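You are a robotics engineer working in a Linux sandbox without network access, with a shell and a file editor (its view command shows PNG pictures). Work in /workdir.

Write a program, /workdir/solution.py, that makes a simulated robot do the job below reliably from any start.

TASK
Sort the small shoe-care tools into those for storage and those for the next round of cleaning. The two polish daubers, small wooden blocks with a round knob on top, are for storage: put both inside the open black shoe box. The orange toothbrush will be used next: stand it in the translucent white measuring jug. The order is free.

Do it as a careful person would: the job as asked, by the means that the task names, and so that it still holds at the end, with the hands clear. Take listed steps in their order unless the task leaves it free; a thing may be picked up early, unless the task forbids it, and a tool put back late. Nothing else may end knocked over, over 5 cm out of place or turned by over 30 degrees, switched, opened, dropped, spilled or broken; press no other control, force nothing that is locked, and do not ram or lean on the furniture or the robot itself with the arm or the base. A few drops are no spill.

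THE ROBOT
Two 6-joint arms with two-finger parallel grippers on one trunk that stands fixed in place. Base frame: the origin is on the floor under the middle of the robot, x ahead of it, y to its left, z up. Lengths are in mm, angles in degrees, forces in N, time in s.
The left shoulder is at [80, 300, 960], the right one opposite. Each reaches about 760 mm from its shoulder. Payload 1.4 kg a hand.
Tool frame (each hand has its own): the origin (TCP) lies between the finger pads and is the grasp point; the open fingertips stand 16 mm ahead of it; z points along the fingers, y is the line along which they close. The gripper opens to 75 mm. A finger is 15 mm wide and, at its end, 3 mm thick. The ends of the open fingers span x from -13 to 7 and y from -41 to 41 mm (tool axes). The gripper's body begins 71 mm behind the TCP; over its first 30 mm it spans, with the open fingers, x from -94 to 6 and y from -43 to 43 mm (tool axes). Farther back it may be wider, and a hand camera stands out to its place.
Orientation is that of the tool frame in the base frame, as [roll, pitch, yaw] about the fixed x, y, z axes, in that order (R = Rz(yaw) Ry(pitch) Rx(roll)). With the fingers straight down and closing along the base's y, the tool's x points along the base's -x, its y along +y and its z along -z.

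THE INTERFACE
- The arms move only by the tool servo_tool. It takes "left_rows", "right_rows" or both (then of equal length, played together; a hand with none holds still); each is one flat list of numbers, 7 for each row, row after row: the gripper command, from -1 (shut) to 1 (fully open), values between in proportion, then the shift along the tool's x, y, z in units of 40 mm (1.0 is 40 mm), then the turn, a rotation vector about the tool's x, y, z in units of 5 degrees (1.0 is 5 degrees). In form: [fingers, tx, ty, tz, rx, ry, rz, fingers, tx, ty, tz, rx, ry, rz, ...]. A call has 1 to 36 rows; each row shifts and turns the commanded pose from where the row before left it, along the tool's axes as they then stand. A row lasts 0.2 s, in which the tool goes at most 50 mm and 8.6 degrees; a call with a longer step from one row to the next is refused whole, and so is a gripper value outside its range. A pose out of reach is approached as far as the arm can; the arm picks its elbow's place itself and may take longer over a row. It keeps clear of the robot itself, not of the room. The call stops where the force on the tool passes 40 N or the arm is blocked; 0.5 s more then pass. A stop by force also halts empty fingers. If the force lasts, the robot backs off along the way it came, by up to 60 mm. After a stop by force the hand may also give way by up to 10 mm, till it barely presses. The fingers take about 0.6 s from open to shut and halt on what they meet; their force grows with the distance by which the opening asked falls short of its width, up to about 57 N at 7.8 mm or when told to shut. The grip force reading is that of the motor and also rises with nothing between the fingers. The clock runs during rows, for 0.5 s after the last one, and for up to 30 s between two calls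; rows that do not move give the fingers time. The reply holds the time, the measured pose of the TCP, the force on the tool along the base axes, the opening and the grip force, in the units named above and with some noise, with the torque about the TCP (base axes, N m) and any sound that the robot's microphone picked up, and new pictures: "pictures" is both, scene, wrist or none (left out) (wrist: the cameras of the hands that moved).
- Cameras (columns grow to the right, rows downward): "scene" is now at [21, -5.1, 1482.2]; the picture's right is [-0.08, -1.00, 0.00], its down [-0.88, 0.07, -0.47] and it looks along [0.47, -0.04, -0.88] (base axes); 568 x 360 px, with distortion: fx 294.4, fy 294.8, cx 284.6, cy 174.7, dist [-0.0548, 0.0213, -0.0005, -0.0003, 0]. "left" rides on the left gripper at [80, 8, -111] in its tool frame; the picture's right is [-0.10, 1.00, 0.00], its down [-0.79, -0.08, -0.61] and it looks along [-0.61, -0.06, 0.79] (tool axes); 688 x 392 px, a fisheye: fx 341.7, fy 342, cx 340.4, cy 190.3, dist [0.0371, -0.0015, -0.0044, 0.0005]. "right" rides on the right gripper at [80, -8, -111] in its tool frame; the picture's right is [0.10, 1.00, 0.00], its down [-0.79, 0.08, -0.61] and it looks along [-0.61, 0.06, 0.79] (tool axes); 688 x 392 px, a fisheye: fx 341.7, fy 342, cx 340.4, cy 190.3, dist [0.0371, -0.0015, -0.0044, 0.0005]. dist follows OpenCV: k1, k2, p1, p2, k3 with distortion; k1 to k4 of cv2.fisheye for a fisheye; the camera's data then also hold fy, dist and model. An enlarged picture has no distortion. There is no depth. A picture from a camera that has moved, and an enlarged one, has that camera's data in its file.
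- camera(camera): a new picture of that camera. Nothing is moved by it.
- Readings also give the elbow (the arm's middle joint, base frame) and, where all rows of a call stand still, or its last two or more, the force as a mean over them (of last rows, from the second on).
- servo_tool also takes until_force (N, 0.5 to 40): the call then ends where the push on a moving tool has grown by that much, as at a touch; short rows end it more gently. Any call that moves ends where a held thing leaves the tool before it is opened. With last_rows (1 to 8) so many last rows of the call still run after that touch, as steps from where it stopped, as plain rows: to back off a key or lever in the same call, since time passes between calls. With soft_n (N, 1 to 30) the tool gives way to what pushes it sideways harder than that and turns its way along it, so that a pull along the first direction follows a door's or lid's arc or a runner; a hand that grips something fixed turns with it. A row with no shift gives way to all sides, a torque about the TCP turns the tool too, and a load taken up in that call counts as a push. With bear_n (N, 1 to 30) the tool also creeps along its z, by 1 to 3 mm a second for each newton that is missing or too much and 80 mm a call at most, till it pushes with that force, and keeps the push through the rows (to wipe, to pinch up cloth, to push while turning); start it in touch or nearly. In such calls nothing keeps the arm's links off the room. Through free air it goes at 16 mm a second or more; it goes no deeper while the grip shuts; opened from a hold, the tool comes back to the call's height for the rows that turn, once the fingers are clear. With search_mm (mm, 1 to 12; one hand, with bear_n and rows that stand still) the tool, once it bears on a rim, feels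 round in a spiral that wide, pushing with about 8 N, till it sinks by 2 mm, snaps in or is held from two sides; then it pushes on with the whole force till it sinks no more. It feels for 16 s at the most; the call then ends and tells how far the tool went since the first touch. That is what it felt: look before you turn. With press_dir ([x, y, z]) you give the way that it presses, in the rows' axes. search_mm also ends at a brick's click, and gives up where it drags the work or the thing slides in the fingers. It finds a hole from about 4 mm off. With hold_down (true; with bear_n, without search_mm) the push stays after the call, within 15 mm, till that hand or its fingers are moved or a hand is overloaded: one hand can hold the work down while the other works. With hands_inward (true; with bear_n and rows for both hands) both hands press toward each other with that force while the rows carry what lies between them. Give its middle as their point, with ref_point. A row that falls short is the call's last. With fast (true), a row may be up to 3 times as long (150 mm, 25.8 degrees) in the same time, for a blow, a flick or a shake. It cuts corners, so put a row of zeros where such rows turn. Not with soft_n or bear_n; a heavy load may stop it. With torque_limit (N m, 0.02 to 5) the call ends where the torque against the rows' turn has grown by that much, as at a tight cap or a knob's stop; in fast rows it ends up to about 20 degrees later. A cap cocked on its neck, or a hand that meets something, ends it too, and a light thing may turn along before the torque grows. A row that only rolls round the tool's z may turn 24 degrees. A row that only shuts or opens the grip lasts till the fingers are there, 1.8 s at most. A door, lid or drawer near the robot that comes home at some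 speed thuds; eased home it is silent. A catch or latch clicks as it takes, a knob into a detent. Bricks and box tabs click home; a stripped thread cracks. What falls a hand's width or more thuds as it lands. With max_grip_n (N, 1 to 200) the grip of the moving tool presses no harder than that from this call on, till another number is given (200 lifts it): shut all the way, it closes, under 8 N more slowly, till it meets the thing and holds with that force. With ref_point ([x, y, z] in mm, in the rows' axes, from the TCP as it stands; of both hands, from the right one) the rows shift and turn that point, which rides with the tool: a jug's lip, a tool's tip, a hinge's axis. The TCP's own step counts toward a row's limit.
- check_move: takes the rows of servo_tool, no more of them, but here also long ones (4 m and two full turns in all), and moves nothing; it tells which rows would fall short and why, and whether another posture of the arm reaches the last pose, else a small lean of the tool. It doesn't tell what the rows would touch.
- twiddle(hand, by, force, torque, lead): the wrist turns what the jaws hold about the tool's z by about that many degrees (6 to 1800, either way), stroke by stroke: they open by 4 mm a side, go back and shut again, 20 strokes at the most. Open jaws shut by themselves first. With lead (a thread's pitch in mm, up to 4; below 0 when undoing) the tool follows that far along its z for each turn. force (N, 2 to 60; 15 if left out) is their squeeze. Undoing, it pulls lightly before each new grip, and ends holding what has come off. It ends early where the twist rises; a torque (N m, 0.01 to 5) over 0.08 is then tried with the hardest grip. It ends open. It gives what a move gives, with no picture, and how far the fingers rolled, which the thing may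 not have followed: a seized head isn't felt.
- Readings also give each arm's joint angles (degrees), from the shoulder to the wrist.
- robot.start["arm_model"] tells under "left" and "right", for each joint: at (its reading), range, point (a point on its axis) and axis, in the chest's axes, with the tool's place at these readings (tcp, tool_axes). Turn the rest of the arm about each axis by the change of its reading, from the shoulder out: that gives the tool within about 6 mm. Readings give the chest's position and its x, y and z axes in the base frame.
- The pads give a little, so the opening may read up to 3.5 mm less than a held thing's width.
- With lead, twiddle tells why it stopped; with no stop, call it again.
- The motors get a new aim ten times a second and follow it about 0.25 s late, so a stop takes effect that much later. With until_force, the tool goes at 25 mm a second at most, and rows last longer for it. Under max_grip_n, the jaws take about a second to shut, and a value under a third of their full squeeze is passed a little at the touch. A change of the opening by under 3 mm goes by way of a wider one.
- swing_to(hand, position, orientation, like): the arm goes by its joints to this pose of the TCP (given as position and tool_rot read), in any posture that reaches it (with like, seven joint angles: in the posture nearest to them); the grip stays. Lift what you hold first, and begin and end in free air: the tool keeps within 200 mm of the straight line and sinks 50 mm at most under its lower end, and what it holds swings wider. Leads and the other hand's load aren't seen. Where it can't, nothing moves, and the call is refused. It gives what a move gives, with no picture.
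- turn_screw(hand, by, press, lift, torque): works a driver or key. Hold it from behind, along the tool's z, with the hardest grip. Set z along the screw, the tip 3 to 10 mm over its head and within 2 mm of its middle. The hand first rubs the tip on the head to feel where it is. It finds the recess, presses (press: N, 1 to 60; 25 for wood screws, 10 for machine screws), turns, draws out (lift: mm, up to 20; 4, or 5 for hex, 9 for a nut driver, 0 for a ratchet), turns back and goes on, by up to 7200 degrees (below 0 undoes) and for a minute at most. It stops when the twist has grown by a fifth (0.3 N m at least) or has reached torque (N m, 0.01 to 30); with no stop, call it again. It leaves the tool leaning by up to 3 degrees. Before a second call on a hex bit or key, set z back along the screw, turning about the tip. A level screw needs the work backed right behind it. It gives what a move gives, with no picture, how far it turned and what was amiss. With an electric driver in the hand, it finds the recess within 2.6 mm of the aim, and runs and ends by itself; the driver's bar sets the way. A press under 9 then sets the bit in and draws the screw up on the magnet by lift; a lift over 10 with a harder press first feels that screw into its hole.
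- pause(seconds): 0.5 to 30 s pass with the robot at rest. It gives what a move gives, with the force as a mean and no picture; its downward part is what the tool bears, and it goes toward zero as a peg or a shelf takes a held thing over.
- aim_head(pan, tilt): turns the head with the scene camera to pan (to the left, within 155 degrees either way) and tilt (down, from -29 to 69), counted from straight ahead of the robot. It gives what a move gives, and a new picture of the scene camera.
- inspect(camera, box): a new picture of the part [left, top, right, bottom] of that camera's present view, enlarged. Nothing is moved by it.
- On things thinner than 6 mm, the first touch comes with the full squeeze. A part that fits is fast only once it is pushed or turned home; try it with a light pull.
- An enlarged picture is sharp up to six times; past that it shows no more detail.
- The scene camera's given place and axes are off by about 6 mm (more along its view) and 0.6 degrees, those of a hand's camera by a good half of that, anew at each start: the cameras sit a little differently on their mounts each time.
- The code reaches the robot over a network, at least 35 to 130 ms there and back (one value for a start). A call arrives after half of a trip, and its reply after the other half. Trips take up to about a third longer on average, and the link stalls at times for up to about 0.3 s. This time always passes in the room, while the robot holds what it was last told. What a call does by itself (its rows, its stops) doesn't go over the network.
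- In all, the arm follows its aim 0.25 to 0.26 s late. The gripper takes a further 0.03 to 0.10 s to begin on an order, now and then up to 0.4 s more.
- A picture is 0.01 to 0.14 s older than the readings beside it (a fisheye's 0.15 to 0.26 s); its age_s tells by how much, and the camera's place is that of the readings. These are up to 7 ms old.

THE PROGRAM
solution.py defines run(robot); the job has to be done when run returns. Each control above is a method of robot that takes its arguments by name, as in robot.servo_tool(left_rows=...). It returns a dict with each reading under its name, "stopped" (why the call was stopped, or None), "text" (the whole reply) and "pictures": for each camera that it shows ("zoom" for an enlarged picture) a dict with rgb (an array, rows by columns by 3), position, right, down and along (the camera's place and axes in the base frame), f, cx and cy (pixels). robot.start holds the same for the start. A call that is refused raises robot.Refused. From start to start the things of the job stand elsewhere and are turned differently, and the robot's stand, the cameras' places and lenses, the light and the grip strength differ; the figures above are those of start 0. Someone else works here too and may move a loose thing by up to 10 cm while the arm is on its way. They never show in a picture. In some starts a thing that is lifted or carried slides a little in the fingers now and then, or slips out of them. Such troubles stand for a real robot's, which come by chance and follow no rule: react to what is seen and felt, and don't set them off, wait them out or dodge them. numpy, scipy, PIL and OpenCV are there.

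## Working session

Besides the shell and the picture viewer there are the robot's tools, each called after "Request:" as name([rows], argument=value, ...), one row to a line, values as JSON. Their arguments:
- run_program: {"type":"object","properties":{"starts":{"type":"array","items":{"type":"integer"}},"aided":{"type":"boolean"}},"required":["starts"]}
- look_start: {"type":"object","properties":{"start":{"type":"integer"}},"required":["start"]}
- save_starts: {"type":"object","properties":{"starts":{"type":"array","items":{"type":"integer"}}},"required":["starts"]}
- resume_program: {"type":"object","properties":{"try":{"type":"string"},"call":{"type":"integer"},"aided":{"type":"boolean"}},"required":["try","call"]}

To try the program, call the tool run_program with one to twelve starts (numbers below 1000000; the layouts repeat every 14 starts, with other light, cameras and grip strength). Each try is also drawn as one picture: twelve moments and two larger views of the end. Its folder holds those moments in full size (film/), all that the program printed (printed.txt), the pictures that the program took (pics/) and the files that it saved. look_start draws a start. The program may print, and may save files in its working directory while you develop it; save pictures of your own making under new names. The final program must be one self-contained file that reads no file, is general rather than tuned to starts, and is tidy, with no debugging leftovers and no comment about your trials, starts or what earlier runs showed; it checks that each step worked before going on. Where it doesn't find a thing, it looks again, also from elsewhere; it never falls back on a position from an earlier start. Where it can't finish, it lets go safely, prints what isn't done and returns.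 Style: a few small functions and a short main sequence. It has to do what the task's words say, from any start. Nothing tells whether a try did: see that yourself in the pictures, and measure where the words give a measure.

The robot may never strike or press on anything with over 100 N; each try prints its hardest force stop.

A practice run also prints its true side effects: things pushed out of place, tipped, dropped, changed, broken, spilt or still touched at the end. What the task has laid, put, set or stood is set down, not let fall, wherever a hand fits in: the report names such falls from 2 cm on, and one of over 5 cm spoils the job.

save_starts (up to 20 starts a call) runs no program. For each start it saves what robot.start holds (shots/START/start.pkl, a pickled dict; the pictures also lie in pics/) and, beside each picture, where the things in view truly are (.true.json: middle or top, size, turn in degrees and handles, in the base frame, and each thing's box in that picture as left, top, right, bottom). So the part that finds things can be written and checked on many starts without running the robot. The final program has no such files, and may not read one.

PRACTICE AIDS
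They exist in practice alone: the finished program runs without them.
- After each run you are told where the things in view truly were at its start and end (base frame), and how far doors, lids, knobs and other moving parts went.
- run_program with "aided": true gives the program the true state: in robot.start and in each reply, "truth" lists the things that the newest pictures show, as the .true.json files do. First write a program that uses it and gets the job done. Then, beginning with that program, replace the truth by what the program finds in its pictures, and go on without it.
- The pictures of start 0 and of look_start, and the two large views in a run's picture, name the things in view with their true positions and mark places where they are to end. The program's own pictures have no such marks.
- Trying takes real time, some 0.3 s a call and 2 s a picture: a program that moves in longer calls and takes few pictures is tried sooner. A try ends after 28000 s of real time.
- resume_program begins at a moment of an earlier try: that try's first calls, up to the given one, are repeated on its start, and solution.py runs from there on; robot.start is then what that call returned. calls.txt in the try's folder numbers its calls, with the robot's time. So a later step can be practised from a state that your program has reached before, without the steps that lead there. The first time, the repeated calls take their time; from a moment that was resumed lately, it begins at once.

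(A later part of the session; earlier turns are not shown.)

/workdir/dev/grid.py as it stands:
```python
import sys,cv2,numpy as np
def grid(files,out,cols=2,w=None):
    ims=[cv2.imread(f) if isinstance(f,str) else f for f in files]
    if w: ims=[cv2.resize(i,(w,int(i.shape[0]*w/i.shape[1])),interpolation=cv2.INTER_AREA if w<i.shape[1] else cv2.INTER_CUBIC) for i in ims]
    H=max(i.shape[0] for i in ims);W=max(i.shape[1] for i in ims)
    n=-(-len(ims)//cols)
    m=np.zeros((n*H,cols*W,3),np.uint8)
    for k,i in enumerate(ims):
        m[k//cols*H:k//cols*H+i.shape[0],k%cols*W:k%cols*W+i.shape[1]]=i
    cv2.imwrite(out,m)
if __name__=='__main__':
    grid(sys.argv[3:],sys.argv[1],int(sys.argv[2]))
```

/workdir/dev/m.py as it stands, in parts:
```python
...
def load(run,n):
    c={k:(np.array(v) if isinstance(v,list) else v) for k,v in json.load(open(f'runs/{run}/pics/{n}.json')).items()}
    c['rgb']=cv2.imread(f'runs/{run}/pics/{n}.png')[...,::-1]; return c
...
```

```bash
cd /workdir && ls runs runs/004_start1 runs/004_start1/pics | head -120; cat runs/004_start1/printed.txt | head -80
```

```text
runs:
002_start0
003_start0
004_start1
004_start4

runs/004_start1:
calls.txt
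film
film.png
log.pkl
pics
printed.txt
solution.py

runs/004_start1/pics:
000_left.json
000_left.png
000_right.json
000_right.png
000_scene.json
000_scene.png
004_scene.json
004_scene.png
005_scene.json
005_scene.png
006_zoom.json
006_zoom.png
009_left.json
009_left.png
010_zoom.json
010_zoom.png
013_left.json
013_left.png
014_zoom.json
014_zoom.png
018_left.json
018_left.png
023_left.json
023_left.png
024_zoom.json
024_zoom.png
029_left.json
029_left.png
030_zoom.json
030_zoom.png
035_left.json
035_left.png
036_zoom.json
036_zoom.png
040_left.json
040_left.png
043_scene.json
043_scene.png
044_zoom.json
044_zoom.png
047_left.json
047_left.png
048_zoom.json
048_zoom.png
051_left.json
051_left.png
052_zoom.json
052_zoom.png
059_left.json
059_left.png
064_left.json
064_left.png
065_zoom.json
065_zoom.png
069_left.json
069_left.png
070_zoom.json
070_zoom.png
075_left.json
075_left.png
076_zoom.json
076_zoom.png
081_left.json
081_left.png
084_scene.json
084_scene.png
085_zoom.json
085_zoom.png
089_right.json
089_right.png
090_zoom.json
090_zoom.png
092_right.json
092_right.png
093_zoom.json
093_zoom.png
098_right.json
098_right.png
103_right.json
103_right.png
104_zoom.json
104_zoom.png
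108_right.json
108_right.png
109_zoom.json
109_zoom.png
115_right.json
115_right.png
116_zoom.json
116_zoom.png
120_right.json
120_right.png
123_scene.json
123_scene.png
124_zoom.json
124_zoom.png
    l 3.0 12 p [ 380.1  300.4 1119.6] err [ 0.1  0.4 -0.4] F [3.4, -0.3, 5.3] gap 74.9 0.2  
    r 5.8 11 p [ 381.3 -299.1 1119.1] err [ 1.3  0.9 -0.9] F [-0.2, -0.2, -0.7] gap 74.9 0.0  
dauber Q 27 home left p[478. 119. 811.] tilt 6 az -111 yz 0 sp 70 ->  p[501. 376. 814.] tilt 6 az -10 yz 0 sp 60
    l 14.1 19 p [480.5 127.  978.5] err [0.8 2.8 3.9] F [-6.6, 3.3, -3.2] gap 49.9 0.2  
    l 16.2 7 p [481.7 121.4 870.8] err [ 2.  -2.8  4.9] F [-2.1, 2.0, 1.2] gap 49.9 0.0  
    l 17.2 2 p [479.3 124.3 863.8] err [-0.4  0.1 -2.1] F [4.1, -2.2, 1.0] gap 49.9 0.0  
    l 19.4 7 p [478.6 119.  814.4] err [1.  0.2 3.2] F [0.5, -0.2, 1.4] gap 49.9 0.1  
    l 20.4 2 p [477.1 119.6 809.8] err [-0.5  0.8 -1.4] F [0.1, 1.4, 2.2] gap 49.9 0.1  
    l 22.4 1 p [476.9 118.7 809.4] err  F [1.1, 0.4, 2.3] gap 23.4 57.8  
    l 23.4 2 p [476.9 118.7 809.4] err  F [1.1, 0.2, 2.6] gap 23.4 57.6  
    l 25.7 9 p [473.  121.  940.8] err [ -1.7   0.9 -15.3] F [-3.9, 3.1, -3.7] gap 23.4 57.8  
    l 29.9 17 p [497.4 371.1 966.4] err [-0.5 -4.1  7.6] F [-1.8, -0.4, -0.9] gap 23.4 57.7  
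    l 30.9 2 p [498.8 374.8 963.2] err [ 0.9 -0.4  4.4] F [-1.3, -0.1, 1.3] gap 23.4 58.0  
    l 31.9 2 p [497.6 376.7 955.4] err [-0.3  1.5 -3.4] F [-4.5, -0.8, -1.8] gap 23.4 58.0  
[('black polish dauber', [509.0, 375.0, 938.0], 3), ('brown polish dauber', [626.0, 121.0, 790.0], 0)] expected [[505.6 375.6 934.5]]
    l 34.6 10 p [504.1 377.2 829.9] err [3.  1.5 3.7] F [-0.6, 0.3, 1.2] gap 23.4 58.3  
    l 35.6 2 p [501.3 376.3 826.3] err [0.2 0.6 0.1] F [0.5, -0.6, -0.8] gap 23.4 58.1  
    l 37.0 13 p [497.8 375.  822. ] err [-3.5 -1.3 21.7] F [1.3, 0.5, -0.3] gap 23.4 57.7 stopped in row 4 (left hand): the force on the tool changed by as much as was asked; the commanded pose now lies on the row's line, as far along as the tool got 
sank 4.2999999999999545
[('black polish dauber', [508.0, 375.0, 804.0], 2), ('brown polish dauber', [626.0, 121.0, 790.0], 0)] expected [[504.7 373.7 800.7]]
    l 38.2 1 p [496.8 375.6 822.2] err  F [-2.8, -1.9, -0.8] gap 50.6 0.1  
    l 39.1 2 p [496.9 375.6 822.3] err  F [-3.7, -0.9, -1.3] gap 50.6 0.0  
    l 40.8 5 p [494.9 376.7 862.1] err [-0.5 -0.  -6.8] F [4.3, 0.2, -1.0] gap 50.6 0.0  
    l 43.8 12 p [ 378.9  302.2 1124.6] err [-1.1  2.2  4.6] F [2.2, 0.8, 4.3] gap 50.6 0.0  
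dauber Q 26 home left p[623. 120. 809.] tilt 33 az 13 yz 0 sp 20 ->  p[540. 442. 812.] tilt 33 az 65 yz 0 sp 88
    l 49.1 12 p [594.  113.6 966.9] err [0.5 0.1 3.4] F [-8.0, 4.1, -2.8] gap 50.6 0.0  
    l 51.3 7 p [595.3 112.3 861.6] err [ 1.8 -1.2  6.9] F [2.1, -0.6, 1.3] gap 50.6 0.0  
    l 52.3 2 p [593.6 113.1 855.7] err [ 0.1 -0.4  1. ] F [1.5, -1.8, 2.3] gap 50.6 0.1  
    l 54.5 7 p [618.6 120.1 803.1] err [-4.  -0.1 -5.5] F [-9.9, 3.0, 0.2] gap 50.6 0.1  
    l 55.5 2 p [623.2 120.1 805.1] err [ 0.6 -0.1 -3.5] F [-14.3, 5.1, 0.4] gap 50.6 0.1  
    l 56.5 2 p [623.3 119.4 806.2] err [ 0.7 -0.8 -2.4] F [1.9, -0.2, -0.3] gap 50.6 0.0  
    l 57.5 2 p [621.9 120.3 804.3] err [-0.7  0.1 -4.3] F [5.3, -2.3, -1.2] gap 50.6 0.1  
    l 58.5 2 p [620.4 121.4 803. ] err [-2.2  1.2 -5.6] F [1.4, -1.1, -1.7] gap 50.6 0.0  
    l 59.7 1 p [620.4 121.3 803.2] err  F [4.1, -0.7, -0.2] gap 23.0 58.2  
    l 60.7 2 p [620.4 121.3 803.3] err  F [3.0, -1.5, 0.2] gap 23.0 57.9  
    l 63.1 9 p [613.3 125.3 950.2] err [-0.6  2.3 -2.2] F [-0.1, -0.1, -1.8] gap 23.0 57.8  
    l 66.3 12 p [541.3 438.6 959.9] err [ 1.7 -3.1  3.3] F [8.6, 0.9, 1.0] gap 23.0 57.8  
    l 67.3 2 p [537.5 440.7 959.3] err [-2.1 -1.   2.7] F [0.8, 0.5, -0.3] gap 23.0 57.9  
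[('black polish dauber', [507.0, 375.0, 794.0], 0), ('brown polish dauber', [542.0, 446.0, 948.0], 2)] expected [[538.9 443.8 940.7]]
    l 70.3 11 p [543.4 443.5 833.4] err [3.8 1.8 9.8] F [2.3, -0.6, 1.1] gap 23.0 57.9  
    l 71.5 3 p [540.9 443.  824.2] err [1.3 1.3 0.6] F [-3.1, -1.2, 2.5] gap 23.0 58.0  
    l 74.4 13 p [536.8 442.8 806.1] err [-4.1 -0.2  7.9] F [-3.1, -0.2, 0.2] gap 23.0 58.3 stopped in row 12 (left hand): the force on the tool changed by as much as was asked; the commanded pose now lies on the row's line, as far along as the tool got 
sank 18.100000000000023
[('black polish dauber', [507.0, 375.0, 794.0], 0), ('brown polish dauber', [542.0, 449.0, 794.0], 1)] expected [[538.1 445.9 787.5]]
    l 75.6 1 p [537.7 443.2 806.4] err  F [-2.4, 0.3, 0.6] gap 50.2 0.1  
    l 76.6 2 p [537.7 443.2 806.4] err  F [-1.3, -0.8, -0.2] gap 50.2 0.0  
    l 78.4 6 p [527.9 416.8 851. ] err [ 1.   2.2 -6.7] F [2.6, 1.4, -1.5] gap 50.2 0.1  
    l 82.3 16 p [ 379.4  299.9 1123.9] err [-0.6 -0.1  3.9] F [2.8, 0.5, 2.7] gap 50.2 0.0  
toothbrush Q 15 home right p[477. -26. 765.] tilt 48 az 6 yz 0 sp 160 ->  p[ 561. -226.  893.] tilt 16 az 74 yz -0 sp 32
    r 87.6 13 p [435.  -30.2 918. ] err [-0.9  0.5  7.4] F [0.1, -0.9, 1.6] gap 35.8 0.0  
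    r 88.6 2 p [436.6 -29.4 909.9] err [ 0.7  1.3 -0.7] F [-0.8, -0.1, 2.3] gap 35.8 0.0  
    r 90.8 7 p [436.7 -29.7 800.3] err [ 0.8  1.  -1.5] F [0.6, 1.3, 4.6] gap 35.8 0.1  
    r 92.8 6 p [471.4 -30.8 775.6] err [-5.2 -4.4 -3.4] F [-3.7, -2.9, 1.2] gap 35.8 0.0  
    r 93.8 2 p [478.3 -26.  780. ] err [1.7 0.4 1. ] F [-4.9, -3.6, 2.8] gap 35.8 0.0  
    r 95.6 15 p [478.7 -25.  774.3] err [ 0.4  1.  24.3] F [-0.9, -0.9, 0.8] gap 35.8 0.1 stopped in row 6 (right hand): the force on the tool changed by as much as was asked; the commanded pose now lies on the row's line, as far along as the tool got 
sank 5.7000000000000455
    r 96.7 1 p [478.6 -25.1 774.1] err  F [-1.4, -0.4, 0.4] gap 6.4 58.2  
    r 97.7 2 p [478.6 -25.1 774.1] err  F [-0.7, -0.5, 0.6] gap 6.4 58.5  
    r 99.9 8 p [475.8 -28.4 898.8] err [ -0.8  -2.  -11.2] F [-0.1, 0.5, -2.7] gap 6.4 57.9  
    r 104.7 20 p [ 539.2 -205.8 1074.8] err [-0.1  0.2 10.3] F [-11.7, 0.7, -6.2] gap 6.1 58.3  
    r 106.1 3 p [ 538.9 -205.4 1062.8] err [-0.4  0.6 -1.7] F [5.1, 0.6, 2.6] gap 6.1 57.9  
[('toothbrush', [540.0, -216.0, 1012.0], 68), ('wooden shoe brush', [765.0, -235.0, 767.0], 0)] expected [[ 544.3 -218.9 1012.7]]
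    r 109.3 12 p [ 563.9 -224.3  914. ] err [3.2 1.5 9.3] F [0.7, 1.3, 2.1] gap 6.1 57.6  
    r 110.3 2 p [ 558.9 -226.2  900.7] err [-1.8 -0.4 -4. ] F [3.7, 0.3, 1.0] gap 6.1 58.0  
    r 111.3 2 p [ 560.1 -226.2  902.9] err [-0.6 -0.4 -1.8] F [-6.4, 0.2, -1.1] gap 6.1 58.0  
    r 112.5 13 p [ 558.5 -225.9  902.7] err [-1.6  0.3 25.8] F [-6.6, 1.2, -2.3] gap 6.4 58.4 stopped in row 3 (right hand): the force on the tool changed by as much as was asked; the commanded pose now lies on the row's line, as far along as the tool got 
sank 0.1999999999999318
[('toothbrush', [551.0, -238.0, 855.0], 62), ('wooden shoe brush', [765.0, -235.0, 767.0], 0)] expected [[ 553.4 -241.7  853.3]]
    r 113.6 1 p [ 560.4 -226.5  906.7] err  F [-3.4, -0.1, -0.4] gap 36.2 0.1  
    r 114.6 2 p [ 560.4 -226.5  906.6] err  F [-2.8, 0.7, -0.2] gap 36.2 0.1  
    r 116.2 5 p [ 556.5 -239.3  939.2] err [-0.   1.1 -6.3] F [-4.9, 0.3, -2.1] gap 36.2 0.0  
    r 121.5 23 p [ 378.9 -302.3 1120.3] err [-1.1 -2.3  0.3] F [3.3, -2.2, 5.6] gap 36.2 0.0  
```

View /workdir/dev/m0.png

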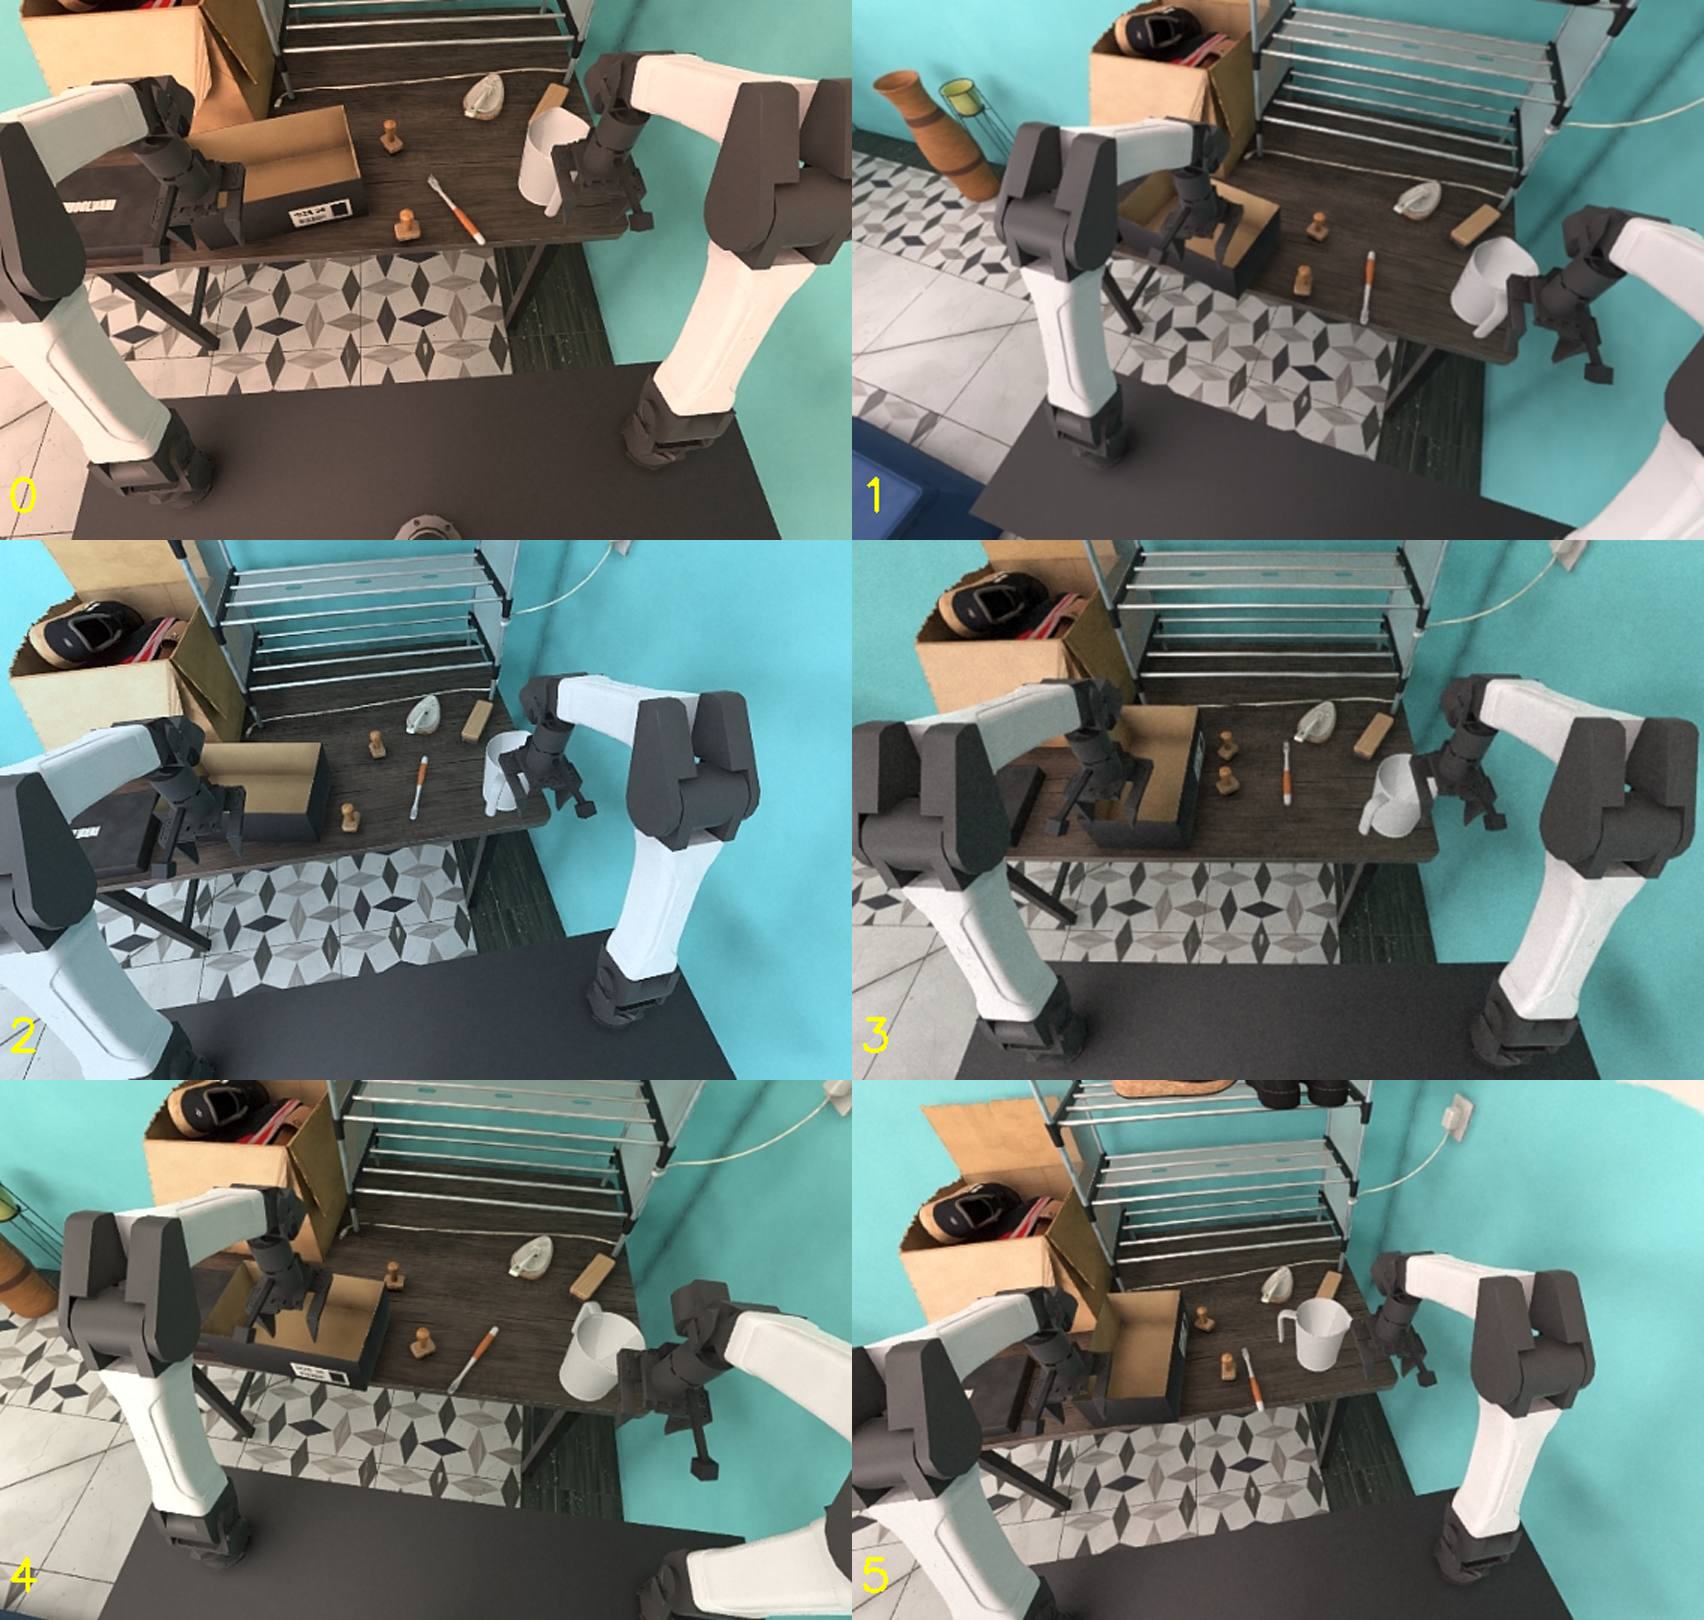

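```bash
cd /workdir && cat > dev/show.py <<'EOF'
import sys,pickle; sys.path.insert(0,'dev')
from grid import grid
import cv2,numpy as np
def show(run,key,labels,cols=3,w=None,out='dev/v.png'):
    L=pickle.load(open(f'runs/{run}/log.pkl','rb'))
    ims=[]
    for i,e in enumerate(L):
        if e['label'] in labels and key in e:
            im=e[key]['rgb'][...,::-1].copy(); cv2.putText(im,f"{i} {e['label']}",(5,18),0,.6,(0,255,255),1); ims.append(im)
    grid(ims,out,cols,w)
if __name__=='__main__': show(sys.argv[1],sys.argv[2],sys.argv[3].split(','),int(sys.argv[4]) if len(sys.argv)>4 else 3)
EOF
python3 dev/show.py 004_start1 zoom overview,top,hover,above 3; cp dev/v.png dev/v1.png; python3 dev/show.py 004_start1 wrist top,hover,at,above,down 3
```

```text
(no output)
```

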